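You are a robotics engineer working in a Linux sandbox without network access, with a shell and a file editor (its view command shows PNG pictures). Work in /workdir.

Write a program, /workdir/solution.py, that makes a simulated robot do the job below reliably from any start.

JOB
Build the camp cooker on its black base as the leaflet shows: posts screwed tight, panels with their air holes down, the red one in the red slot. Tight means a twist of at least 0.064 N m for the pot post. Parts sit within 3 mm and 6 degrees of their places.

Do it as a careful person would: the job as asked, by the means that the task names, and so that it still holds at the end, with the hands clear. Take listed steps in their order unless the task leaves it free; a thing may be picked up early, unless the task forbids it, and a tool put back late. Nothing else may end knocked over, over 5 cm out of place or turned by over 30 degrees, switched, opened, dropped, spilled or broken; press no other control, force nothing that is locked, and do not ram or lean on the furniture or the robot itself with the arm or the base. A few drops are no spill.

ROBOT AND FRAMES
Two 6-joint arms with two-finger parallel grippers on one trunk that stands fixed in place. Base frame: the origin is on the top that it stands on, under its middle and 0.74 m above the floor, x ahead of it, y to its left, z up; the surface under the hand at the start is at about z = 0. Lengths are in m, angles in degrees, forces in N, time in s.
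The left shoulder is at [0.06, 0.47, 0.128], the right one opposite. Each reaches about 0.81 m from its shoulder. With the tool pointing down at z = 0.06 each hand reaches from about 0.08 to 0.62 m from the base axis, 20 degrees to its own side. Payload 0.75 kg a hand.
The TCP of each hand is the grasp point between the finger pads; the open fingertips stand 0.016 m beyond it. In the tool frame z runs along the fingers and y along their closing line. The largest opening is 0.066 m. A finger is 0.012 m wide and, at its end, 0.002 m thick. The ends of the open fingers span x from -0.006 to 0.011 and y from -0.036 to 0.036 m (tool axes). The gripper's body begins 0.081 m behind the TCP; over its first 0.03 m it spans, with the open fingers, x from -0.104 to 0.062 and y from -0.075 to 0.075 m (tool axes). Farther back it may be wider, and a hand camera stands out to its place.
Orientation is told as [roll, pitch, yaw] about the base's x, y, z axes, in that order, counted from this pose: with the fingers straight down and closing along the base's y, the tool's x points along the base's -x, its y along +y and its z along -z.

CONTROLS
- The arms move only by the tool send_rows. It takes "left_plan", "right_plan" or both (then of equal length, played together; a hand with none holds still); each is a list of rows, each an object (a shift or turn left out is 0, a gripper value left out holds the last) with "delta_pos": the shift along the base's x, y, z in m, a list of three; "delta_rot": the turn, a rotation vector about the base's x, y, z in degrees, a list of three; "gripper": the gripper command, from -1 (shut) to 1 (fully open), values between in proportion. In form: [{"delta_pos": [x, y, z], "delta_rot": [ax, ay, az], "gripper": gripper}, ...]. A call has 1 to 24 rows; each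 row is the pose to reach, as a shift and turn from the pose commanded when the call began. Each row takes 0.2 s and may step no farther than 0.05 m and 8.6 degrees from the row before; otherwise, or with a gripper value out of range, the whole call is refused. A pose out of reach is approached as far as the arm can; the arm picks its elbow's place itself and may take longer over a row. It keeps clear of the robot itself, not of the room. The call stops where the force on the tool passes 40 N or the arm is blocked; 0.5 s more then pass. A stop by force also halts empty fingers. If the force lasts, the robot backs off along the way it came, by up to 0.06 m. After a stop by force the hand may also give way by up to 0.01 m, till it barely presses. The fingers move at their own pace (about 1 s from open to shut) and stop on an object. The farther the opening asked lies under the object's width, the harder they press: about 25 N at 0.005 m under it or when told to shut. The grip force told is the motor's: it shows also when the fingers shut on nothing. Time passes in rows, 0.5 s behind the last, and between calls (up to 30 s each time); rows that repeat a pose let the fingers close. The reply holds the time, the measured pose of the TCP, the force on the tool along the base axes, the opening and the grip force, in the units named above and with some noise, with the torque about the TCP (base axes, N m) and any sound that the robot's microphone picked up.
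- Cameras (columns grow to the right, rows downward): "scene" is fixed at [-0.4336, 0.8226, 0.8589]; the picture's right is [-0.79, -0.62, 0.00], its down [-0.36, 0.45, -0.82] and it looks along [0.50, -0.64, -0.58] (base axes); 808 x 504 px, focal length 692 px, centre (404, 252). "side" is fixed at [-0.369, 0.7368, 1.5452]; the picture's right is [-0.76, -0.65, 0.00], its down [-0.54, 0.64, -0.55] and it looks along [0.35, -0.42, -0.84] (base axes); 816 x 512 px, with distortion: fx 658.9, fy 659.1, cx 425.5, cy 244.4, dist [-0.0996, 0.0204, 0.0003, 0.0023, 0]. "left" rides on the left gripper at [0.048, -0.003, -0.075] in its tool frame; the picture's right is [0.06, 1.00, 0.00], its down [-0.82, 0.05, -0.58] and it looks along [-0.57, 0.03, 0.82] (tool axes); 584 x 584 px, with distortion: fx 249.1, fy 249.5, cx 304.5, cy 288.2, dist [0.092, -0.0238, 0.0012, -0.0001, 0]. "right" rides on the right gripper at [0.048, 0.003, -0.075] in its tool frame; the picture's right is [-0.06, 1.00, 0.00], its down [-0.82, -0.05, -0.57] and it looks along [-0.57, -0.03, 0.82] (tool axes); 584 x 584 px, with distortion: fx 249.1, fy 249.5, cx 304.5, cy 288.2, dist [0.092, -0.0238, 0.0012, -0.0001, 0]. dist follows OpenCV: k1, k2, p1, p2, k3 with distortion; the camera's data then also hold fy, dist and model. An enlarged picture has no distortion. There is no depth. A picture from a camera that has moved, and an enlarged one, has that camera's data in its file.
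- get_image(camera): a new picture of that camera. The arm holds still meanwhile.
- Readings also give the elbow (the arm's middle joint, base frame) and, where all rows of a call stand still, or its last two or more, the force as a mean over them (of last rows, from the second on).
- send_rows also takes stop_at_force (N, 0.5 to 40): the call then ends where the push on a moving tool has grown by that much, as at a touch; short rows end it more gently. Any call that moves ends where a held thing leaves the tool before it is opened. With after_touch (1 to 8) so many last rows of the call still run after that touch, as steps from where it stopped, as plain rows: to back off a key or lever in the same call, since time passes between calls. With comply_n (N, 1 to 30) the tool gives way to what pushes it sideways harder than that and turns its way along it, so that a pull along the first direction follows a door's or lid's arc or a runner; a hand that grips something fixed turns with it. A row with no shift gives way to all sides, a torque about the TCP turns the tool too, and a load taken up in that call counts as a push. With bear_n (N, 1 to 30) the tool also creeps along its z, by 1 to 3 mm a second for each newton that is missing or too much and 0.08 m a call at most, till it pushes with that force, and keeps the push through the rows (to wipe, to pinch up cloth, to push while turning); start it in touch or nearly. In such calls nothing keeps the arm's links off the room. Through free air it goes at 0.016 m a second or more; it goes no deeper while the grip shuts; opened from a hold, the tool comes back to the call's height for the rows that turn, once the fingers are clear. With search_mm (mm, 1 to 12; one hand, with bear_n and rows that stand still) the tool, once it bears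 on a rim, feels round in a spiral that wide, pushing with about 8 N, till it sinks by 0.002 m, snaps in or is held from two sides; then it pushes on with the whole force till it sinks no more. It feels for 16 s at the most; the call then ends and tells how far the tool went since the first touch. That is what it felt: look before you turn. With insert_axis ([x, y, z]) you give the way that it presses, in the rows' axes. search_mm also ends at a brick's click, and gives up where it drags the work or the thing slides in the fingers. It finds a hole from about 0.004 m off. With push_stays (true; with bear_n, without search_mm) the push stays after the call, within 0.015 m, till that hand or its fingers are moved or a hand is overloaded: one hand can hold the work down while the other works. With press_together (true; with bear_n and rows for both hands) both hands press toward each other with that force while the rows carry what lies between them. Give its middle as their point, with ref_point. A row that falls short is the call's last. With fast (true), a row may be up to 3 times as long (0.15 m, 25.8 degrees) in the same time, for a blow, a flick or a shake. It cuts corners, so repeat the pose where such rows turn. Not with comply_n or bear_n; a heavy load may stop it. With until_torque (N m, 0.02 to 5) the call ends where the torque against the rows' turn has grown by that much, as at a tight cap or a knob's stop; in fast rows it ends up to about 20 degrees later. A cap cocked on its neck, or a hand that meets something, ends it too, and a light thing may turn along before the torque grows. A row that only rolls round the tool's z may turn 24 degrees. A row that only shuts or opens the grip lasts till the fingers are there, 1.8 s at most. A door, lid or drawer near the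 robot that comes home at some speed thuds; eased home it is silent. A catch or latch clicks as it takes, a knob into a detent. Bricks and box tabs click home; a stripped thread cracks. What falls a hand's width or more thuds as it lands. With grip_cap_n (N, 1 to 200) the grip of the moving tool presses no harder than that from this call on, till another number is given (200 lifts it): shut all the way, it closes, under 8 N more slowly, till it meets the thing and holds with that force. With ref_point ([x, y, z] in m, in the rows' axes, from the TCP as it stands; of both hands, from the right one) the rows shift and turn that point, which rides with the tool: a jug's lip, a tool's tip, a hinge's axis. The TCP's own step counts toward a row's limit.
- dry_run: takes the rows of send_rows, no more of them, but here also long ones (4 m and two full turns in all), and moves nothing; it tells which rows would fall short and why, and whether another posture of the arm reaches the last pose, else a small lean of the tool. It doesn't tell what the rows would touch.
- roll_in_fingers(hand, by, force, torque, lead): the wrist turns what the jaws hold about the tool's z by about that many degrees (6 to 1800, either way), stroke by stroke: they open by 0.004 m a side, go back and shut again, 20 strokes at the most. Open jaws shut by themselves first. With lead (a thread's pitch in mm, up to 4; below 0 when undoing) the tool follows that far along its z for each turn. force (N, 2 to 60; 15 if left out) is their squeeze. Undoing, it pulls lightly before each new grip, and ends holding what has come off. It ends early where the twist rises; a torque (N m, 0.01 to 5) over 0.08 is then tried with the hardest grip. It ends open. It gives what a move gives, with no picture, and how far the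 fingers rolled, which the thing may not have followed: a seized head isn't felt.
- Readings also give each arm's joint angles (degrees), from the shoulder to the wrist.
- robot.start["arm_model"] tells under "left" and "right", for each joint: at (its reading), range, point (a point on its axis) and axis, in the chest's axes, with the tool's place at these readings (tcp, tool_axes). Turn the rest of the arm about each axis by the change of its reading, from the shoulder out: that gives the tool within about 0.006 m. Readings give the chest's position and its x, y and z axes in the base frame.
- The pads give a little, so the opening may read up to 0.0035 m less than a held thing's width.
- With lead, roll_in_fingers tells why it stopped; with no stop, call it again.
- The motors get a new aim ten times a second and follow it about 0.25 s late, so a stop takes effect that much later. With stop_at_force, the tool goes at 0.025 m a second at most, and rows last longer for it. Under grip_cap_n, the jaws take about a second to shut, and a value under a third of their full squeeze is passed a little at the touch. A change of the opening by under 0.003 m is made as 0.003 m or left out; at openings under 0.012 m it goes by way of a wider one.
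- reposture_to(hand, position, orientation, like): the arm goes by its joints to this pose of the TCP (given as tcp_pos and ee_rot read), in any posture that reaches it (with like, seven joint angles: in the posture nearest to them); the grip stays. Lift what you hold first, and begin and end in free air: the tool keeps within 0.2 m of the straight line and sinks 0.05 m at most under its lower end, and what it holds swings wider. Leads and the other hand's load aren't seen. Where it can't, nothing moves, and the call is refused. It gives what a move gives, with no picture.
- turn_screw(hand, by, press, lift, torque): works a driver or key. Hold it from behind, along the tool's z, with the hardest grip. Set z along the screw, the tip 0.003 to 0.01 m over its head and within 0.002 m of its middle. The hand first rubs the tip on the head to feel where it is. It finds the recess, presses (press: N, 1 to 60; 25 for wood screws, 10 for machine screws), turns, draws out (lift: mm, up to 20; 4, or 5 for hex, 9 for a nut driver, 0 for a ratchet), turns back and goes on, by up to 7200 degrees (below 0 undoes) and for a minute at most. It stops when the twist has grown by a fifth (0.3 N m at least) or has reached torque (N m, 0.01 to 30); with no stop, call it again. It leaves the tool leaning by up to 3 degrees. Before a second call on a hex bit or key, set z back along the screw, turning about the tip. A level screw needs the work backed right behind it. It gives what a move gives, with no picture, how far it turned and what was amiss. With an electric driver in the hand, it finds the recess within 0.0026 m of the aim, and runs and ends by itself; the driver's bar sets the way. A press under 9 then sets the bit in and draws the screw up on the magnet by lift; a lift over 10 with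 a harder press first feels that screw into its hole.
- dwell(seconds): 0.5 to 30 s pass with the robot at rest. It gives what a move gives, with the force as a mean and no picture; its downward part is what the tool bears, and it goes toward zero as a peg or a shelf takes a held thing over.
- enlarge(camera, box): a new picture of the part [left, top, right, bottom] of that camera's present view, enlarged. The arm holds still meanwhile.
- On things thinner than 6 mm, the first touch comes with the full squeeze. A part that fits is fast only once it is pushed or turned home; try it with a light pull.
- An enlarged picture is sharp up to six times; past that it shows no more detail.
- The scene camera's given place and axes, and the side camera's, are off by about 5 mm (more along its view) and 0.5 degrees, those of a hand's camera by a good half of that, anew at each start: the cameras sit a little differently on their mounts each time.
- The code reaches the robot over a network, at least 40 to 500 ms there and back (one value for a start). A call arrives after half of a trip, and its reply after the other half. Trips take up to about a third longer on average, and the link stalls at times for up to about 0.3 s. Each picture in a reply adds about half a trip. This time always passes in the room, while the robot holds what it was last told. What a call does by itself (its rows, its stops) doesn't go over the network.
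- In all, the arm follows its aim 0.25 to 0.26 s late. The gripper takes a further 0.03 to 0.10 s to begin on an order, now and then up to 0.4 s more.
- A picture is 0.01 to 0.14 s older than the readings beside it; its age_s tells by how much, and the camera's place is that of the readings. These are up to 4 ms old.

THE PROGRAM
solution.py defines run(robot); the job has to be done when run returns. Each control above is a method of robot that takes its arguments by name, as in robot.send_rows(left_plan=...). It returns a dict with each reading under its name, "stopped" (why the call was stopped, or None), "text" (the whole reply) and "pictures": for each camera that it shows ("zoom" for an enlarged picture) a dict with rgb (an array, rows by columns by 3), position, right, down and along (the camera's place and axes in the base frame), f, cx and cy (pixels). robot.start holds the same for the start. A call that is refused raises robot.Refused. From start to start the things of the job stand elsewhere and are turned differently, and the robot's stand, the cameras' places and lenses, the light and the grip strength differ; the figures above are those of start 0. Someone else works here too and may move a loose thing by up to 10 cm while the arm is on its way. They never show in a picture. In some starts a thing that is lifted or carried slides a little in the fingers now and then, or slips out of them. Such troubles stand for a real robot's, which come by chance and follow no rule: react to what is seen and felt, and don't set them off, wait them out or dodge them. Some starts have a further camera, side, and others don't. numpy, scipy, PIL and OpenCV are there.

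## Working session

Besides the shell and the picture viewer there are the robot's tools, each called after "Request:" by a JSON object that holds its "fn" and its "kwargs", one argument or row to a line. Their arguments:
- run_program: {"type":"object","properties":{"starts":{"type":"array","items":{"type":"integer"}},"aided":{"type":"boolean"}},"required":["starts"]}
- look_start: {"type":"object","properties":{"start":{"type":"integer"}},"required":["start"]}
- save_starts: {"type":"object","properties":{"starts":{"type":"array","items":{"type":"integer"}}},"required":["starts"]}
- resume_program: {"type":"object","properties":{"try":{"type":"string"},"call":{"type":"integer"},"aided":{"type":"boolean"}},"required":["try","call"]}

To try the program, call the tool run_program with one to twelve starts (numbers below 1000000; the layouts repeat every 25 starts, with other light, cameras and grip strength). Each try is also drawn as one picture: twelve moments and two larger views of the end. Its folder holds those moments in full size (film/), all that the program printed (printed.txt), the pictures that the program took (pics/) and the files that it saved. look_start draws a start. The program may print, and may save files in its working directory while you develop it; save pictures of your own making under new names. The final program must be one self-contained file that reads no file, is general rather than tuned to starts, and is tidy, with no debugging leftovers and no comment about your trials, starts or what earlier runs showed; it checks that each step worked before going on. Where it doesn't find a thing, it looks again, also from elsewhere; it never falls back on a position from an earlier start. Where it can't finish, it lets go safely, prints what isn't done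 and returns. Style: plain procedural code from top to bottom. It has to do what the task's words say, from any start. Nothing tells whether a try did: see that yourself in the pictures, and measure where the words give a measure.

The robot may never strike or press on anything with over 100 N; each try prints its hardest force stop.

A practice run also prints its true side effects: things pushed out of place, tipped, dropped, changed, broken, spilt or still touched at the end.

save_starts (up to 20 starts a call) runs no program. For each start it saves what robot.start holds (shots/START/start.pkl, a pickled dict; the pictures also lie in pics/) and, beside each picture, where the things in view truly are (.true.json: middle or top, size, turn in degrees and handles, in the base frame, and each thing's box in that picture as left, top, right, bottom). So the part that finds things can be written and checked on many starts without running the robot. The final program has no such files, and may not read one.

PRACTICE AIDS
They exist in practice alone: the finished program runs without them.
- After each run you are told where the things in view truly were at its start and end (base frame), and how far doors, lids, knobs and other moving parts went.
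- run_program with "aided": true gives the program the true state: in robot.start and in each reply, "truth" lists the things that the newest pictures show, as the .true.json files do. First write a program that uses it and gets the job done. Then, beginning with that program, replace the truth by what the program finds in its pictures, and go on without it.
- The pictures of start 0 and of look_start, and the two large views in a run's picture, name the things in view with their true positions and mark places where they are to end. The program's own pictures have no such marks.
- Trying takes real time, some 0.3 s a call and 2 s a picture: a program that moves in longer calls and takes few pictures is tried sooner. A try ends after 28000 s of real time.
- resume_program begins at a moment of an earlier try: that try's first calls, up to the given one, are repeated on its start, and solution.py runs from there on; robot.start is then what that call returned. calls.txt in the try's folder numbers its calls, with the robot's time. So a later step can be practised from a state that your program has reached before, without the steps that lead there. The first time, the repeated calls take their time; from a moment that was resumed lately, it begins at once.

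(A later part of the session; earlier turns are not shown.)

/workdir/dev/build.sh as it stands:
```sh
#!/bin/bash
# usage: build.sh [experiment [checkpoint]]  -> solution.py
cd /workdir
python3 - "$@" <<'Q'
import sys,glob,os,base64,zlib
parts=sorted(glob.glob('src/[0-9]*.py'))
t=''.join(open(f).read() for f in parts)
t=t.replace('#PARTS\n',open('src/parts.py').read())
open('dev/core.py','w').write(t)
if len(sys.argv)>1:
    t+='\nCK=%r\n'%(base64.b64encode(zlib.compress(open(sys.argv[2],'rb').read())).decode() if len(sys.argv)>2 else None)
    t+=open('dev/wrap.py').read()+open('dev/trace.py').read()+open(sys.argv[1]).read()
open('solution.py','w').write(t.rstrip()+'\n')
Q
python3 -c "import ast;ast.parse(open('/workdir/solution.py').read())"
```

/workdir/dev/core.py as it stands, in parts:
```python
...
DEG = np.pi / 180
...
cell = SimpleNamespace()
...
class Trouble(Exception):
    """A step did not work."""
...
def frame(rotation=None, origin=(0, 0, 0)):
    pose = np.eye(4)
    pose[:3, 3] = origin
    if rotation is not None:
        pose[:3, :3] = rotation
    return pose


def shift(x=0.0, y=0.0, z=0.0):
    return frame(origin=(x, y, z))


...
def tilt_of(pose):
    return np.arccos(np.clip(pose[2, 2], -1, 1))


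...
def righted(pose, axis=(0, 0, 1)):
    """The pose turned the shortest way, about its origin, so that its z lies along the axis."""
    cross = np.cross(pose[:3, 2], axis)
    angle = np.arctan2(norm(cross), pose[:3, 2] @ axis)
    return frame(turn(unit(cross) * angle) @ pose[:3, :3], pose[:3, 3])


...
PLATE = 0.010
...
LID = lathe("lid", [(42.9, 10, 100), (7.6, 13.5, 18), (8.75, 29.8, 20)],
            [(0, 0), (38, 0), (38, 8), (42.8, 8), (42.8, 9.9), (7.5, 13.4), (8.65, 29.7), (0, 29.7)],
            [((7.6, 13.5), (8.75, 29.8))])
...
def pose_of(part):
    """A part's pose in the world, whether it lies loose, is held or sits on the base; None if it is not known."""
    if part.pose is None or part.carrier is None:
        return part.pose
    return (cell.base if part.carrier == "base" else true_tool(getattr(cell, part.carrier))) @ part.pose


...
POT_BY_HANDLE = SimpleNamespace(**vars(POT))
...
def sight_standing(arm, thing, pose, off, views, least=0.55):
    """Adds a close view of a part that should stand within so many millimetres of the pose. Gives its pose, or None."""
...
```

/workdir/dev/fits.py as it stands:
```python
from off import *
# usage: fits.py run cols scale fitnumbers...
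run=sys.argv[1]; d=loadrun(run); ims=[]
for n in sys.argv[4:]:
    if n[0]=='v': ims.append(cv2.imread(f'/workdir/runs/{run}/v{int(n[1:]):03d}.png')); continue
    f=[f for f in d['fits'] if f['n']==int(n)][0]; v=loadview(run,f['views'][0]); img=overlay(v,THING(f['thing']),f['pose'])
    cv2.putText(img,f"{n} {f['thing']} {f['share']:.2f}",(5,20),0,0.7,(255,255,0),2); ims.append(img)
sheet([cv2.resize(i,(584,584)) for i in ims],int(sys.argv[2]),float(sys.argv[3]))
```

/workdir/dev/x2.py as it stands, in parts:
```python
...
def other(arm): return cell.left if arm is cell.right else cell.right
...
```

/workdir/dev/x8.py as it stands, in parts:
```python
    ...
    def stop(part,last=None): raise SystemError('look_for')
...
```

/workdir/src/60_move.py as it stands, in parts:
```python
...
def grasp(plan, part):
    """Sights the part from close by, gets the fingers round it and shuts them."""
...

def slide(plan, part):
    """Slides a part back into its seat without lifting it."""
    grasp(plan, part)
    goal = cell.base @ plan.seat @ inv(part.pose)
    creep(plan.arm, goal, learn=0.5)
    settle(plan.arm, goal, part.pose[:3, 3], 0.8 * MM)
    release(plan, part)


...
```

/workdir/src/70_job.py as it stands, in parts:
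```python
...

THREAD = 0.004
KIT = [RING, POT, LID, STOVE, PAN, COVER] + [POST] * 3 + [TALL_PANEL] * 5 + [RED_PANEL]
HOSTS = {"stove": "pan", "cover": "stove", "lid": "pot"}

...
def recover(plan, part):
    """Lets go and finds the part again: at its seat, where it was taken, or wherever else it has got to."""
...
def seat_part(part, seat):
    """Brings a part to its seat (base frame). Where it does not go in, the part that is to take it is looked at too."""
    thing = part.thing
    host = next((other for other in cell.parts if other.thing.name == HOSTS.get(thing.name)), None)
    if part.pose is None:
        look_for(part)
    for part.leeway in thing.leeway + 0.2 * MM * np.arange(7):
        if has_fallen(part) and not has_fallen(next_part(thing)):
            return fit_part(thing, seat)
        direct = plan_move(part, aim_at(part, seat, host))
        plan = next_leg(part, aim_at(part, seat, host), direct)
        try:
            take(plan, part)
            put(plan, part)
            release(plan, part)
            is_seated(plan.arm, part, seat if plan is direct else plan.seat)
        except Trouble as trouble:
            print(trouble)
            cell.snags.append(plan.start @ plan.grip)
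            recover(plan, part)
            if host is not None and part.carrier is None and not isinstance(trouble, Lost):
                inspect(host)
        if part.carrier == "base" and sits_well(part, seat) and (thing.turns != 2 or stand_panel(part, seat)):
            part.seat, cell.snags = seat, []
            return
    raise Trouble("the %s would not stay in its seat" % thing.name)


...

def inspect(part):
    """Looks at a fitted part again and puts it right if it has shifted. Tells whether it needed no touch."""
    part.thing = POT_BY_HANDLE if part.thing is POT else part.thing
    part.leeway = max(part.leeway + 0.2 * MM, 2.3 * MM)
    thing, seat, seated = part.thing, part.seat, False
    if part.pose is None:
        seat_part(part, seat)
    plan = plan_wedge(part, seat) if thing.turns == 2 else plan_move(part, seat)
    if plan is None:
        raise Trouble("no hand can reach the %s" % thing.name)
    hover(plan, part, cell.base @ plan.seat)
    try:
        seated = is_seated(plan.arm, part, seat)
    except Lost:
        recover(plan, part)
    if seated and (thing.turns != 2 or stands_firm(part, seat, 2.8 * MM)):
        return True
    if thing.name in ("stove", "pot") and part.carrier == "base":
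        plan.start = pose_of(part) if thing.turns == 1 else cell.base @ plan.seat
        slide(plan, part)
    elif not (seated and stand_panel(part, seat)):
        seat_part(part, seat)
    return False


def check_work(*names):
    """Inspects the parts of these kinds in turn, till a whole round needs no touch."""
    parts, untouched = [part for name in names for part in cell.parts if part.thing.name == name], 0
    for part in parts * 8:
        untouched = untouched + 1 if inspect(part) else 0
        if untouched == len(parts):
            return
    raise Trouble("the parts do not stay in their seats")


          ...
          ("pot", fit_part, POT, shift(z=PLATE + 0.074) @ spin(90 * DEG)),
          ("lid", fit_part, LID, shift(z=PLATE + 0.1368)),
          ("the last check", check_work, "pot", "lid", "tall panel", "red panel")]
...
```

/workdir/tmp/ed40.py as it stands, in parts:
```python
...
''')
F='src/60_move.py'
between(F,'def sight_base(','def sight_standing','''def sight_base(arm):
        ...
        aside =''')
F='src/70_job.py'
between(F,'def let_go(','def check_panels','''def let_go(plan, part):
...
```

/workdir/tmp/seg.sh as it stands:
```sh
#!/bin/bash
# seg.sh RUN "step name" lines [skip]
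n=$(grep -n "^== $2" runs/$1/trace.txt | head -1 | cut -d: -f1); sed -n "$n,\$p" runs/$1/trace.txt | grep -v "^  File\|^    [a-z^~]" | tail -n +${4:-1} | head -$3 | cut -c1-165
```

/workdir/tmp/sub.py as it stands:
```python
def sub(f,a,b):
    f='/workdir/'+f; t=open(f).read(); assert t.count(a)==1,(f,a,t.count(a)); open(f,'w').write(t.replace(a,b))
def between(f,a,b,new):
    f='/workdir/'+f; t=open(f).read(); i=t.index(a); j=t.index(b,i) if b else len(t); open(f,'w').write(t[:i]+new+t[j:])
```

Request:
{"fn": "resume_program", "kwargs": {
  "try": "051_start341",
  "call": 812,
  "aided": true
}}

```text
start 341: the program ran to its end; ended at 1563 s after 64 calls; force stops 0; side effects: none; picture: runs/056_start341/film.png
truly, at the start (base frame, m): priming pan middle [0.175, -0.153, 0.015], turned 180.0 degrees; red can stove middle [0.418, -0.257, 0.032], turned 172.0 degrees; copper filler cover middle [0.34, -0.22, 0.018], turned -90.0 degrees; pot ring middle [0.214, -0.339, 0.02], turned 161.0 degrees; blue brew pot middle [0.41, -0.359, 0.044], turned -90.0 degrees; blue brew lid middle [0.157, 0.265, 0.02], turned 105.0 degrees; low windscreen panel middle [0.4, 0.1, 0.032], turned 0.0 degrees; tall windscreen panel middle [0.4, 0.148, 0.052], turned 0.0 degrees; tall windscreen panel middle [0.4, 0.193, 0.052], turned 0.0 degrees; tall windscreen panel middle [0.4, 0.238, 0.052], turned 0.0 degrees; tall windscreen panel middle [0.4, 0.283, 0.052], turned 0.0 degrees; tall windscreen panel middle [0.4, 0.328, 0.052], turned 0.0 degrees; pot post middle [0.265, 0.095, 0.051], turned -90.0 degrees; pot post middle [0.265, 0.15, 0.051], turned -90.0 degrees; pot post middle [0.265, 0.205, 0.051], turned -90.0 degrees; cooker base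 middle [0.335, -0.055, 0.02], turned -90.0 degrees
truly, at the end (base frame, m): priming pan middle [0.334, -0.056, 0.027], turned -116.0 degrees; red can stove middle [0.335, -0.056, 0.044], turned 55.0 degrees; pot ring middle [0.334, -0.056, 0.1], turned 151.0 degrees; blue brew pot middle [0.346, -0.07, 0.132], turned -90.0 degrees; blue brew lid middle [0.339, -0.056, 0.175], turned -151.0 degrees; low windscreen panel middle [0.256, -0.056, 0.042], turned 91.0 degrees; tall windscreen panel middle [0.373, -0.123, 0.062], turned -149.0 degrees; tall windscreen panel middle [0.296, -0.124, 0.062], turned -29.0 degrees; tall windscreen panel middle [0.412, -0.056, 0.062], turned -89.0 degrees; tall windscreen panel middle [0.372, 0.012, 0.062], turned -29.0 degrees; tall windscreen panel middle [0.294, 0.011, 0.062], turned -149.0 degrees; pot post middle [0.311, -0.097, 0.061], turned -124.0 degrees; pot post middle [0.381, -0.056, 0.061], turned -76.0 degrees; pot post middle [0.311, -0.015, 0.061], turned -118.0 degrees; cooker base middle [0.334, -0.056, 0.02], turned -90.0 degrees; cooker parts board middle [0.335, -0.055, 0.011], turned -90.0 degrees
 RECOVER pot c868 t1542 Lost('the pot does not show in its seat') open 24.5
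FAILED the last check c876 t1562 SystemError('look_for')
Traceback (most recent call last):
  File "solution.py", line 1779, in inspect
    seated = is_seated(plan.arm, part, seat)
  File "solution.py", line 1933, in g
    r=f(*a,**k)
  File "solution.py", line 1507, in is_seated
    raise Lost("the %s does not show in its seat" % thing.name)
<run_path>.Lost: the pot does not show in its seat

During handling of the above exception, another exception occurred:

Traceback (most recent call last):
  File "solution.py", line 1896, in dev_run
    try: body(Proxy(robot))
         ~~~~^^^^^^^^^^^^^^
  File "solution.py", line 2001, in body
    _run(robot)
    ~~~~^^^^^^^
  File "solution.py", line 1837, in run
    if attempt(*steps[0]):
       ~~~~~~~^^^^^^^^^^^
  File "solution.py", line 1970, in attempt
    ok=_attempt(name,act,*a); k=[s[0] for s in ALL].index(name)+1 if name in [s[0] for s in ALL] else 0
  File "solution.py", line 1826, in attempt
    action(*arguments)
    ~~~~~~^^^^^^^^^^^^
  File "solution.py", line 1968, in act
    try: action(*a)
         ~~~~~~^^^^
  File "solution.py", line 1796, in check_work
    untouched = untouched + 1 if inspect(part) else 0
                                 ~~~~~~~^^^^^^
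  File "solution.py", line 1781, in inspect
    recover(plan, part)
    ~~~~~~~^^^^^^^^^^^^
  File "solution.py", line 1933, in g
    r=f(*a,**k)
  File "solution.py", line 1712, in recover
    return look_for(part, last)
  File "solution.py", line 1999, in stop
    def stop(part,last=None): raise SystemError('look_for')
                              ^^^^^^^^^^^^^^^^^^^^^^^^^^^^^
SystemError: look_for
```

```bash
cd /workdir; grep -n "checkpoint\|res rms" runs/056_start341/trace.txt | cut -c1-170; tmp/seg.sh 056_start341 "the last check" 45 | cut -c1-120
```

```text
22:   n 8 res rms [0.14 0.15 0.21 0.16 0.22 0.01] max [0.35 0.25 0.54 0.4  0.59 0.02]
44:   n 8 res rms [0.15 0.14 0.23 0.14 0.14 0.04] max [0.32 0.21 0.59 0.23 0.32 0.1 ]
45:## checkpoint 23 at call 860 clock 1527.1
== the last check c860 t1527
   grip   c861 t1529 24 -> 24.5 0.0N
      fit33 c863 v[261] base share 0.86 n 121 at [332.94 -49.03   9.46] tilt 0.0 d [-0.05 -0.23  0.07 -0.01 -0.02 -0.02]
      fit34 c863 v[261] base share 0.86 n 121 at [332.94 -49.03   9.46] tilt 0.0 d [-0.04  0.06  0.26 -0.01 -0.02 -0.01]
      fit35 c864 v[262] pot share 0.39 n 38 at [342.74 -50.17  95.29] tilt 4.1 d [ 1.74 -1.2   0.44 -0.92 -0.83 -1.42]
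      fit36 c864 v[262] pot share 0.31 n 33 at [342.93 -50.48  96.45] tilt 4.6 d [ 1.99 -2.78  1.42 -1.52 -0.98 -1.84]
      fit37 c864 v[262] pot share 0.34 n 35 at [333.5  -52.79  94.87] tilt 3.0 d [ 0.08  0.15 -0.66 -0.46  0.19 -0.55]
      fit38 c864 v[262] pot share 0.43 n 46 at [348.04 -52.03  97.22] tilt 8.7 d [ 0.34 -2.71  4.39 -0.61 -0.63 -0.35]
      fit39 c864 v[262] pot share 0.55 n 56 at [348.33 -51.9   95.31] tilt 8.6 d [ 0.67 -0.08  1.79  0.63 -0.69 -0.18]
      fit40 c864 v[262] pot share 0.55 n 56 at [347.24 -50.17  98.2 ] tilt 7.6 d [ 0.95 -1.77  0.45 -1.2  -0.6  -0.56]
      fit41 c864 v[262] pot share 0.58 n 60 at [347.5  -50.65  98.4 ] tilt 7.5 d [-0.05 -0.21  1.48  0.45 -0.27  0.17]
   off_seat beside 5.5 above 4.3 tilt 7.5
      fit42 c867 v[263] base share 1.00 n 71 at [332.89 -48.8    9.45] tilt 0.0 d [-0.05  0.23 -0.02 -0.   -0.    0.03]
      fit43 c867 v[263] base share 1.00 n 71 at [332.89 -48.8    9.44] tilt 0.0 d [ 0.05 -0.04  0.14  0.    0.    0.  ]
      fit44 c868 v[262, 264] pot share 0.40 n 74 at [347.99 -49.82  91.8 ] tilt 10.1 d [ 1.21 -0.8   0.12 -0.96 -0.91 -0
      fit45 c868 v[262, 264] pot share 0.44 n 77 at [348.   -51.26  92.6 ] tilt 9.3 d [ 0.55  0.07 -1.17 -1.07 -1.26  0.
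      fit46 c868 v[262, 264] pot share 0.42 n 79 at [346.65 -48.2   95.49] tilt 7.3 d [ 0.52 -1.03  1.71  0.38 -1.76  1.
      fit47 c868 v[262, 264] pot share 0.38 n 73 at [348.55 -49.69  93.27] tilt 9.8 d [ 0.35  2.1  -3.12  0.91 -0.76  1.
      fit48 c868 v[262, 264] pot share 0.46 n 81 at [348.84 -52.95  90.7 ] tilt 11.3 d [ 0.3  -0.26 -0.75 -2.1  -0.57 -0
      fit49 c868 v[262, 264] pot share 0.43 n 77 at [347.75 -49.89  94.2 ] tilt 8.4 d [ 0.05 -0.3  -1.47 -1.52 -0.81  0.
      fit50 c868 v[262, 264] pot share 0.47 n 82 at [348.75 -52.96  90.86] tilt 11.2 d [ 0.18 -0.38 -0.69 -1.96 -0.6   0
 RECOVER pot c868 t1542 Lost('the pot does not show in its seat') open 24.5
   grip   c869 t1547 40 -> 40.6 0.0N
      fit51 c873 v[265] pot share 0.17 n 14 at [340.01 -46.12  94.48] tilt 6.5 d [-0.29  0.39  0.42  0.6   0.14  0.19]
      fit52 c873 v[265] pot share 0.19 n 18 at [339.49 -45.9   94.33] tilt 4.4 d [-1.11  2.02  1.38  1.53  1.1   0.2 ]
      fit53 c873 v[265] pot share 0.37 n 20 at [339.38 -47.47  92.69] tilt 4.2 d [-0.3   1.38  0.99  1.13 -0.03  0.38]
      fit54 c873 v[265] pot share 0.15 n 17 at [328.92 -46.02 101.27] tilt 12.0 d [0.11 0.11 2.96 0.15 0.03 0.31]
      fit55 c873 v[265] pot share 0.21 n 24 at [335.46 -44.39  99.18] tilt 7.8 d [-0.76 -2.75  1.65 -2.13  0.27  0.81]
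      fit56 c873 v[265] pot share 0.27 n 14 at [338.44 -47.09  91.7 ] tilt 4.0 d [ 1.06  1.02  0.42  0.41 -0.39 -0.86]
      fit57 c873 v[265] pot share 0.31 n 33 at [334.92 -39.44  99.43] tilt 10.0 d [-1.1  -0.03  1.19  0.04  0.59  0.98]
      fit58 c876 v[265, 266] pot share 0.22 n 40 at [349.03 -49.02  94.85] tilt 9.1 d [ 2.12  1.73  2.39  0.78 -0.89 -1.
      fit59 c876 v[265, 266] pot share 0.23 n 38 at [348.17 -49.65  93.19] tilt 8.8 d [ 1.83  0.99  0.39 -0.68 -0.74 -1.
      fit60 c876 v[265, 266] pot share 0.26 n 49 at [351.33 -45.27  99.98] tilt 9.7 d [ 0.79  3.61  5.85  3.14 -1.04 -0.
      fit61 c876 v[265, 266] pot share 0.27 n 39 at [360.61 -56.88  86.19] tilt 17.0 d [-0.62 -0.32 -0.57 -1.02  1.48 -0
      fit62 c876 v[265, 266] pot share 0.30 n 45 at [355.26 -55.86  87.28] tilt 11.3 d [-0.17  0.71 -0.04  1.96 -0.11  0
      fit63 c876 v[265, 266] pot share 0.31 n 50 at [359.52 -57.8   88.59] tilt 19.8 d [-0.61  0.31 -1.48 -0.41  1.13 -0
      fit64 c876 v[265, 266] pot share 0.31 n 52 at [361.36 -50.66  88.75] tilt 17.3 d [-0.94 -1.55 -0.26 -1.99  0.66 -0
FAILED the last check c876 t1562 SystemError('look_for')
Traceback (most recent call last):
<run_path>.Lost: the pot does not show in its seat

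During handling of the above exception, another exception occurred:

Traceback (most recent call last):
```

```bash
cd /workdir && python3 dev/fits.py 056_start341 4 0.65 41 v264 53 v266
```

```text
(no output)
```

View /workdir/tmp/m.png

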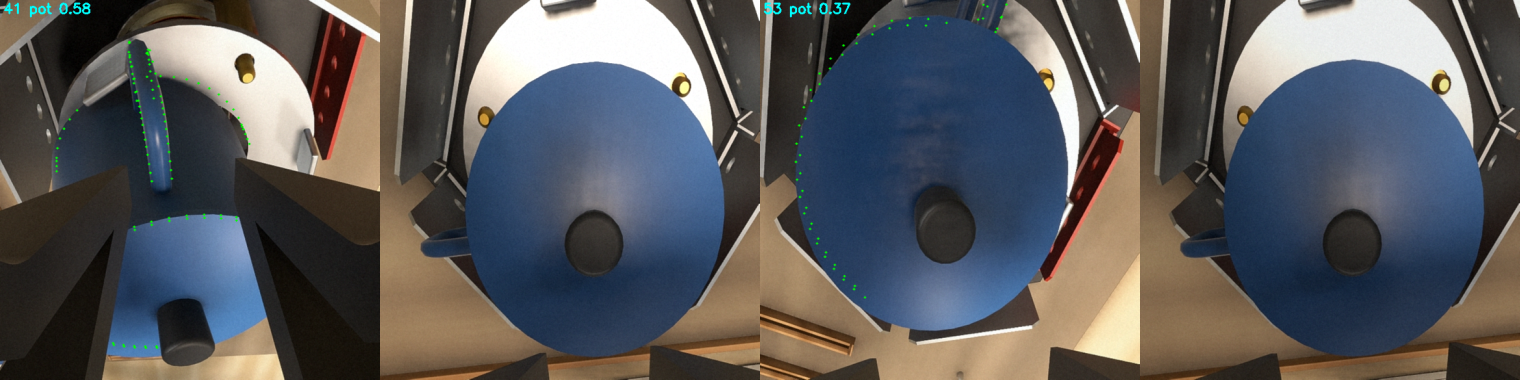

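```bash
cd /workdir/tmp && cat > ed6.py <<'Q'
from sub import *
sub('src/70_job.py','''def inspect(part):
''','''def follow_lid(arm, pot):
    """Places the pot by its lid, which hides it from above. Tells whether that could be done."""
    lid = next(part for part in cell.parts if part.thing is LID)
    pose = sight_standing(arm, LID, pose_of(lid), 8, [], 0.7) if lid.carrier == "base" else None
    if pose is not None:
        lid.pose = inv(cell.base) @ pose
        pot.pose = righted(frame(pot.pose[:3, :3], lid.pose[:3, 3]), lid.pose[:3, 2]) @ shift(z=-UNDER_LID)
    return pose is not None


def inspect(part):
''')
sub('src/70_job.py','''    if part.pose is None:
        seat_part(part, seat)
    plan = plan_wedge''','''    if part.pose is None:
        part.pose, part.carrier = seat, "base"
    plan = plan_wedge''')
sub('src/70_job.py','''    except Lost:
        recover(plan, part)
    if seated and''','''    except Lost:
        if not (thing is POT_BY_HANDLE and follow_lid(plan.arm, part)):
            recover(plan, part)
    if seated and''')
sub('src/70_job.py','THREAD = 0.004\n','THREAD = 0.004\nUNDER_LID = 0.0628\n')
sub('src/70_job.py','shift(z=PLATE + 0.1368)','shift(z=PLATE + 0.074 + UNDER_LID)')
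Q
python3 ed6.py && cd .. && dev/build.sh dev/x8.py tmp/ck.pkl
```

```text
(no output)
```

Request:
{"fn": "resume_program", "kwargs": {
  "try": "051_start341",
  "call": 812,
  "aided": true
}}

```text
start 341: the program ran to its end; ended at 1878 s after 269 calls; force stops 0; side effects: none; picture: runs/057_start341/film.png
truly, at the start (base frame, m): priming pan middle [0.175, -0.153, 0.015], turned 180.0 degrees; red can stove middle [0.418, -0.257, 0.032], turned 172.0 degrees; copper filler cover middle [0.34, -0.22, 0.018], turned -90.0 degrees; pot ring middle [0.214, -0.339, 0.02], turned 161.0 degrees; blue brew pot middle [0.41, -0.359, 0.044], turned -90.0 degrees; blue brew lid middle [0.157, 0.265, 0.02], turned 105.0 degrees; low windscreen panel middle [0.4, 0.1, 0.032], turned 0.0 degrees; tall windscreen panel middle [0.4, 0.148, 0.052], turned 0.0 degrees; tall windscreen panel middle [0.4, 0.193, 0.052], turned 0.0 degrees; tall windscreen panel middle [0.4, 0.238, 0.052], turned 0.0 degrees; tall windscreen panel middle [0.4, 0.283, 0.052], turned 0.0 degrees; tall windscreen panel middle [0.4, 0.328, 0.052], turned 0.0 degrees; pot post middle [0.265, 0.095, 0.051], turned -90.0 degrees; pot post middle [0.265, 0.15, 0.051], turned -90.0 degrees; pot post middle [0.265, 0.205, 0.051], turned -90.0 degrees; cooker base middle [0.335, -0.055, 0.02], turned -90.0 degrees
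truly, at the end (base frame, m): priming pan middle [0.334, -0.056, 0.027], turned -116.0 degrees; red can stove middle [0.335, -0.056, 0.044], turned 55.0 degrees; pot ring middle [0.334, -0.056, 0.1], turned 151.0 degrees; blue brew pot middle [0.338, -0.069, 0.132], turned -93.0 degrees; blue brew lid middle [0.331, -0.057, 0.179], turned -81.0 degrees; low windscreen panel middle [0.256, -0.056, 0.042], turned 91.0 degrees; tall windscreen panel middle [0.373, -0.123, 0.062], turned -149.0 degrees; tall windscreen panel middle [0.296, -0.124, 0.062], turned -29.0 degrees; tall windscreen panel middle [0.412, -0.056, 0.062], turned -89.0 degrees; tall windscreen panel middle [0.372, 0.012, 0.062], turned -29.0 degrees; tall windscreen panel middle [0.294, 0.011, 0.062], turned -149.0 degrees; pot post middle [0.311, -0.097, 0.061], turned -124.0 degrees; pot post middle [0.381, -0.056, 0.061], turned -76.0 degrees; pot post middle [0.311, -0.015, 0.061], turned -118.0 degrees; cooker base middle [0.334, -0.056, 0.02], turned -90.0 degrees; cooker parts board middle [0.335, -0.055, 0.011], turned -90.0 degrees
 slide pot c869 t1542 right cost 9.4 lean 20
 RECOVER lid c967 t1683 Trouble('the lid did not go into its seat') open 15.7
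 RECOVER lid c1058 t1814 Trouble('the lid did not go into its seat') open 16.0
FAILED the last check c1058 t1814 Trouble('the right hand cannot reach [ 0.33 -0.05  0.2 ]')
FAILED letting go c1060 t1817 Trouble('the right hand cannot reach [ 0.33 -0.05  0.2 ]')
 RECOVER pot c1069 t1837 Lost('the pot does not show in its seat') open 24.0
FAILED the last check c1081 t1877 SystemError('look_for')
Traceback (most recent call last):
  File "solution.py", line 1790, in inspect
    seated = is_seated(plan.arm, part, seat)
  File "solution.py", line 1945, in g
    r=f(*a,**k)
  File "solution.py", line 1507, in is_seated
    raise Lost("the %s does not show in its seat" % thing.name)
<run_path>.Lost: the pot does not show in its seat

During handling of the above exception, another exception occurred:

Traceback (most recent call last):
  File "solution.py", line 1908, in dev_run
    try: body(Proxy(robot))
         ~~~~^^^^^^^^^^^^^^
  File "solution.py", line 2013, in body
    _run(robot)
    ~~~~^^^^^^^
  File "solution.py", line 1849, in run
    if attempt(*steps[0]):
       ~~~~~~~^^^^^^^^^^^
  File "solution.py", line 1982, in attempt
    ok=_attempt(name,act,*a); k=[s[0] for s in ALL].index(name)+1 if name in [s[0] for s in ALL] else 0
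  File "solution.py", line 1838, in attempt
    action(*arguments)
    ~~~~~~^^^^^^^^^^^^
  File "solution.py", line 1980, in act
    try: action(*a)
         ~~~~~~^^^^
  File "solution.py", line 1808, in check_work
    untouched = untouched + 1 if inspect(part) else 0
                                 ~~~~~~~^^^^^^
  File "solution.py", line 1793, in inspect
    recover(plan, part)
    ~~~~~~~^^^^^^^^^^^^
  File "solution.py", line 1945, in g
    r=f(*a,**k)
  File "solution.py", line 1713, in recover
    return look_for(part, last)
  File "solution.py", line 2011, in stop
    def stop(part,last=None): raise SystemError('look_for')
                              ^^^^^^^^^^^^^^^^^^^^^^^^^^^^^
SystemError: look_for
```

```bash
cd /workdir; tmp/seg.sh 057_start341 "the last check" 60 22 | cut -c1-135
```

```text
 slide pot c869 t1542 right cost 9.4 lean 20
   grip   c870 t1548 24 -> 24.5 0.1N
      fit52 c873 v[266] pot share 0.64 n 65 at [350.5  -54.66  98.98] tilt 8.4 d [ 0.43 -2.86  3.52 -1.32 -0.31 -0.83]
      fit53 c873 v[266] pot share 0.64 n 65 at [350.37 -54.53  99.61] tilt 8.2 d [-0.05 -3.38  2.42 -2.34 -0.35 -0.4 ]
      fit54 c873 v[266] pot share 0.74 n 64 at [352.84 -50.5   98.23] tilt 8.7 d [-0.31 -0.25  2.01  0.65  0.13 -0.12]
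      fit55 c873 v[266] pot share 0.54 n 53 at [351.33 -52.24  98.95] tilt 7.7 d [ 0.73 -0.97  1.43 -0.46 -0.61 -0.59]
      fit56 c873 v[266] pot share 0.74 n 64 at [352.83 -50.5   98.3 ] tilt 8.7 d [-0.13  0.    0.86  0.11 -0.06  0.01]
      fit57 c873 v[266] pot share 0.71 n 67 at [352.66 -49.62  96.95] tilt 8.4 d [ 0.51  0.33  2.21  1.13 -0.97  0.11]
      fit58 c873 v[266] pot share 0.74 n 64 at [352.83 -50.5   98.3 ] tilt 8.7 d [-0.25 -0.13  0.91 -0.04  0.17 -0.08]
   creep  c874 t1559 off [-1.0 0.0 -0.2 0.2 -0.1 0.3] z 162.7 F [0.3 0.2 1.0]
   settle c874 t1559 off [-1.0 0.0 -0.2 0.2 -0.1 0.3] z 162.7 F [0.3 0.2 1.0]
   grip   c875 t1561 0 -> 5.2 33.0N
   creep  c876 t1562 off [2.4 -0.2 0.7 0.3 -0.4 -0.1] z 157.9 F [-1.6 -2.5 0.5]
   settle c879 t1565 off [0.0 0.6 0.9 0.1 0.0 -0.1] z 157.9 F [-0.5 -1.4 1.6]
 release c879 t1565
   creep  c880 t1566 off [-1.2 -0.2 -1.0 -0.1 0.4 0.1] z 157.9 F [1.7 -0.5 -1.0]
   grip   c881 t1568 18 -> 17.5 0.2N
   creep  c882 t1570 off [-4.2 0.5 -0.6 -0.1 0.7 0.7] z 191.5 F [0.6 -0.9 -0.6]
   grip   c883 t1572 36 -> 36.5 0.0N
      fit59 c886 v[267] base share 0.98 n 99 at [335.39 -50.48   9.31] tilt 0.0 d [-0.14  0.14 -0.14 -0.02 -0.01  0.  ]
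      fit60 c886 v[267] base share 0.98 n 99 at [335.39 -50.48   9.34] tilt 0.0 d [-0.27  0.22 -0.31 -0.03 -0.01 -0.28]
      fit61 c887 v[268] lid share 0.92 n 110 at [337.83 -47.11 159.62] tilt 6.9 d [ 0.19  0.21  0.47  0.39 -3.67  0.03]
   off_seat beside 3.4 above 3.4 tilt 6.9
      fit62 c891 v[269] base share 0.99 n 66 at [335.38 -50.48   9.2 ] tilt 0.0 d [-0.01 -0.01 -0.1   0.   -0.    0.01]
      fit63 c891 v[269] base share 0.99 n 66 at [335.37 -50.49   9.18] tilt 0.0 d [ 0.09 -0.07  0.13 -0.    0.    0.02]
      fit64 c892 v[268, 270] lid share 0.79 n 204 at [337.79 -47.18 159.49] tilt 6.8 d [ 0.2   0.07  0.77 -0.09 -1.07 -0.02]
      fit65 c892 v[268, 270] lid share 0.79 n 204 at [337.79 -47.18 159.49] tilt 6.9 d [ 0.42  0.07  0.66  1.45 -1.32  0.17]
      fit66 c892 v[268, 270] lid share 0.79 n 204 at [337.79 -47.18 159.49] tilt 6.8 d [-0.01  0.23  0.35  0.42  0.03  0.05]
      fit67 c892 v[268, 270] lid share 0.79 n 204 at [337.79 -47.18 159.49] tilt 6.8 d [ 0.17  0.09  0.51  0.31 -0.45  0.04]
      fit68 c892 v[268, 270] lid share 0.80 n 205 at [337.79 -47.18 159.49] tilt 6.9 d [ 0.12 -0.03  0.18 -0.03 -0.09 -0.  ]
      fit69 c892 v[268, 270] lid share 0.79 n 204 at [337.79 -47.18 159.49] tilt 6.8 d [ 0.22  0.04  0.52  0.11 -0.58  0.01]
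      fit70 c892 v[268, 270] lid share 0.79 n 203 at [337.79 -47.18 159.48] tilt 6.8 d [ 0.07 -0.03  0.32 -0.1  -0.05 -0.01]
   off_seat beside 3.4 above 3.4 tilt 6.9
 seated False c892 t1596
   TRUTH lid [1.0 3.0 4.2] yaw -159.0 tilt 7 base [0.334, -0.056, 0.02] -90.0 panels [0, 0, 0, 0, 0, 0]
 take lid c892 t1596 right cost 4.3 at [337.8 -47.2 159.5] grip [0.0 0.0 23.0] lean 0
   grip   c893 t1601 36 -> 36.5 0.0N
      fit71 c896 v[271] lid share 0.95 n 113 at [337.83 -47.34 159.5 ] tilt 7.4 d [-0.25 -0.13  0.51  0.19  0.2   0.03]
   creep  c897 t1612 off [-0.3 -0.2 -0.6 -0.1 0.0 -0.1] z 192.0 F [1.7 3.1 2.0]
   settle c897 t1612 off [-0.3 -0.2 -0.6 -0.1 0.0 -0.1] z 192.0 F [1.7 3.1 2.0]
   grip   c898 t1613 0 -> 15.6 33.2N
   creep  c899 t1615 off [-0.7 -0.8 -2.0 -0.0 0.0 -0.1] z 220.0 F [-3.3 -3.5 -2.7]
      fit72 c900 v[272] lid share 0.79 n 81 at [336.76 -48.19 187.46] tilt 7.2 d [-0.41  0.11 -0.06  0.03  0.17  0.01]
      fit73 c900 v[272] lid share 0.82 n 84 at [336.76 -48.19 187.45] tilt 7.3 d [-0.41  0.11 -0.07  0.02  0.13  0.01]
      fit74 c900 v[272] lid share 0.81 n 83 at [336.76 -48.2  187.45] tilt 7.3 d [-0.41  0.1  -0.07  0.01  0.14  0.01]
 put c900 t1615 [-0.8 0.2 146.8]
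      fit75 c902 v[273] base share 1.00 n 94 at [335.41 -50.43   9.32] tilt 0.0 d [ 0.04  0.06  0.12 -0.01  0.   -0.01]
      fit76 c902 v[273] base share 1.00 n 94 at [335.41 -50.43   9.37] tilt 0.0 d [-0.02  0.11 -0.13 -0.02  0.   -0.08]
      fit77 c903 v[274] lid share 0.78 n 80 at [335.2  -49.44 180.57] tilt 0.3 d [ 0.01  0.   -0.06 -0.06 -0.13 -0.  ]
      fit78 c903 v[274] lid share 0.78 n 80 at [335.2  -49.44 180.57] tilt 0.3 d [ 0.01  0.   -0.06 -0.06 -0.13 -0.  ]
      fit79 c903 v[274] lid share 0.78 n 80 at [335.2  -49.43 180.57] tilt 0.3 d [ 0.01  0.   -0.06 -0.06 -0.12 -0.  ]
   creep  c904 t1623 off [0.5 -0.1 0.9 0.1 -0.3 0.0] z 202.6 F [2.8 4.2 0.7]
   settle c904 t1623 off [0.6 -0.1 0.9 0.1 -0.3 0.0] z 202.6 F [2.8 4.2 0.7]
   off_seat beside 0.6 above 13.9 tilt 0.3
   creep  c905 t1625 off [0.4 0.8 7.3 0.6 -0.3 -0.0] z 193.9 F [2.2 4.0 4.2]
   off_seat beside 1.0 above 5.3 tilt 0.7
      fit80 c906 v[275] lid share 0.45 n 46 at [336.51 -49.24 161.82] tilt 3.8 d [ 1.52 -0.27  0.57 -0.91 -3.49 -0.03]
      fit81 c906 v[275] lid share 0.76 n 77 at [336.58 -49.31 161.75] tilt 3.8 d [ 1.59 -0.34  0.5  -0.92 -3.52 -0.02]
      fit82 c906 v[275] lid share 0.76 n 77 at [336.58 -49.31 161.75] tilt 3.8 d [ 1.59 -0.33  0.5  -0.93 -3.54 -0.01]
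   off_seat beside 1.5 above 5.6 tilt 3.8
```

```bash
cd /workdir/tmp && cat > ed7.py <<'Q'
from sub import *
sub('src/60_move.py','''    """Slides a part back into its seat without lifting it."""
    grasp(plan, part)
    goal = cell.base @ plan.seat @ inv(part.pose)
''','''    """Slides a part back into its seat without lifting it; one that rides on something is drawn off it by its foot."""
    grasp(plan, part)
    beyond = plan.start[:2, 2] * part.thing.top * (tilt_of(plan.start) > 4 * DEG)
    goal = shift(*beyond) @ cell.base @ plan.seat @ inv(part.pose)
''')
between('src/70_job.py','def follow_lid(arm, pot):','def inspect(part):','''def follow_guest(arm, part, guest):
    """Places a part by the one that sits on it and hides it from above. Tells whether that one showed."""
    pose = sight_standing(arm, guest.thing, pose_of(guest), 8, [], 0.7)
    if pose is not None:
        guest.pose = inv(cell.base) @ pose
        top = righted(frame(part.pose[:3, :3], guest.pose[:3, 3]), guest.pose[:3, 2])
        part.pose = top @ shift(z=part.seat[2, 3] - guest.seat[2, 3])
    return pose is not None


''')
sub('src/70_job.py','UNDER_LID = 0.0628\n','')
sub('src/70_job.py','shift(z=PLATE + 0.074 + UNDER_LID)','shift(z=PLATE + 0.1368)')
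sub('src/70_job.py','''    thing, seat, seated = part.thing, part.seat, False
''','''    thing, seat, seated = part.thing, part.seat, False
    guests = [other for other in cell.parts
              if HOSTS.get(other.thing.name) == thing.name and other.seat is not None and other.carrier == "base"]
''')
sub('src/70_job.py','if not (thing is POT_BY_HANDLE and follow_lid(plan.arm, part)):','if not any(follow_guest(plan.arm, part, guest) for guest in guests):')
sub('src/70_job.py','''        slide(plan, part)
''','''        slide(plan, part)
        for guest in guests:
            guest.pose = guest.seat
''')
sub('src/70_job.py','''    for part in parts * 8:
        untouched = untouched + 1 if inspect(part) else 0
''','''    for _ in range(8 * len(parts)):
        untouched, parts = (untouched + 1, parts[1:] + parts[:1]) if inspect(parts[0]) else (0, parts)
''')
sub('src/70_job.py','"""Inspects the parts of these kinds in turn, till a whole round needs no touch."""','"""Inspects the parts of these kinds in turn, each till it is right, till a whole round needs no touch."""')
sub('dev/x8.py',"    def stop(part,last=None): raise SystemError('look_for')","    def stop(part,last=None): raise Trouble('look_for')")
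Q
python3 ed7.py && cd .. && dev/build.sh dev/x8.py tmp/ck.pkl
```

```text
(no output)
```

Request:
{"fn": "resume_program", "kwargs": {
  "try": "051_start341",
  "call": 812,
  "aided": true
}}

```text
start 341: the program ran to its end; ended at 1704 s after 139 calls; force stops 0; side effects: none; picture: runs/058_start341/film.png
truly, at the start (base frame, m): priming pan middle [0.175, -0.153, 0.015], turned 180.0 degrees; red can stove middle [0.418, -0.257, 0.032], turned 172.0 degrees; copper filler cover middle [0.34, -0.22, 0.018], turned -90.0 degrees; pot ring middle [0.214, -0.339, 0.02], turned 161.0 degrees; blue brew pot middle [0.41, -0.359, 0.044], turned -90.0 degrees; blue brew lid middle [0.157, 0.265, 0.02], turned 105.0 degrees; low windscreen panel middle [0.4, 0.1, 0.032], turned 0.0 degrees; tall windscreen panel middle [0.4, 0.148, 0.052], turned 0.0 degrees; tall windscreen panel middle [0.4, 0.193, 0.052], turned 0.0 degrees; tall windscreen panel middle [0.4, 0.238, 0.052], turned 0.0 degrees; tall windscreen panel middle [0.4, 0.283, 0.052], turned 0.0 degrees; tall windscreen panel middle [0.4, 0.328, 0.052], turned 0.0 degrees; pot post middle [0.265, 0.095, 0.051], turned -90.0 degrees; pot post middle [0.265, 0.15, 0.051], turned -90.0 degrees; pot post middle [0.265, 0.205, 0.051], turned -90.0 degrees; cooker base middle [0.335, -0.055, 0.02], turned -90.0 degrees
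truly, at the end (base frame, m): priming pan middle [0.334, -0.056, 0.027], turned -116.0 degrees; red can stove middle [0.335, -0.056, 0.044], turned 55.0 degrees; pot ring middle [0.334, -0.056, 0.1], turned 151.0 degrees; blue brew pot middle [0.336, -0.071, 0.128], turned -90.0 degrees; blue brew lid middle [0.336, -0.057, 0.171], turned -151.0 degrees; low windscreen panel middle [0.256, -0.056, 0.042], turned 91.0 degrees; tall windscreen panel middle [0.373, -0.123, 0.062], turned -149.0 degrees; tall windscreen panel middle [0.296, -0.124, 0.062], turned -29.0 degrees; tall windscreen panel middle [0.412, -0.056, 0.062], turned -89.0 degrees; tall windscreen panel middle [0.372, 0.012, 0.062], turned -29.0 degrees; tall windscreen panel middle [0.294, 0.011, 0.062], turned -149.0 degrees; pot post middle [0.311, -0.097, 0.061], turned -124.0 degrees; pot post middle [0.381, -0.056, 0.061], turned -76.0 degrees; pot post middle [0.311, -0.015, 0.061], turned -118.0 degrees; cooker base middle [0.334, -0.056, 0.02], turned -90.0 degrees; green camp t-shirt middle [0.596, -0.485, 0.035], its own corners (two of the hem, then the upper outer ends) [[0.677, -0.489, 0.002], [0.601, -0.508, 0.001], [0.58, -0.386, 0.001], [0.657, -0.558, 0.003]], the middle of its top edge [0.504, -0.432, 0.002], 17% lying open
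 slide pot c869 t1541 right cost 9.4 lean 20
 slide pot c895 t1587 right cost 11.4 lean 20
finished c948 t1695
```

```bash
cd /workdir && ls && wc -l src/*.py && cat dev/build.sh && ls keep
```

```text
dev
keep
pics
runs
shots
solution.py
src
start0
tmp
   35 src/00_head.py
   81 src/10_geom.py
  226 src/20_arm.py
  336 src/30_see.py
  161 src/40_cal.py
  210 src/50_plan.py
  192 src/55_find.py
  329 src/60_move.py
  241 src/70_job.py
   51 src/parts.py
 1862 total
#!/bin/bash
# usage: build.sh [experiment [checkpoint]]  -> solution.py
cd /workdir
python3 - "$@" <<'Q'
import sys,glob,os,base64,zlib
parts=sorted(glob.glob('src/[0-9]*.py'))
t=''.join(open(f).read() for f in parts)
t=t.replace('#PARTS\n',open('src/parts.py').read())
open('dev/core.py','w').write(t)
if len(sys.argv)>1:
    t+='\nCK=%r\n'%(base64.b64encode(zlib.compress(open(sys.argv[2],'rb').read())).decode() if len(sys.argv)>2 else None)
    t+=open('dev/wrap.py').read()+open('dev/trace.py').read()+open(sys.argv[1]).read()
open('solution.py','w').write(t.rstrip()+'\n')
Q
python3 -c "import ast;ast.parse(open('/workdir/solution.py').read())"
clean_040.py
clean_045.py
clean_050.py
src_040
src_044
src_045
src_050
```

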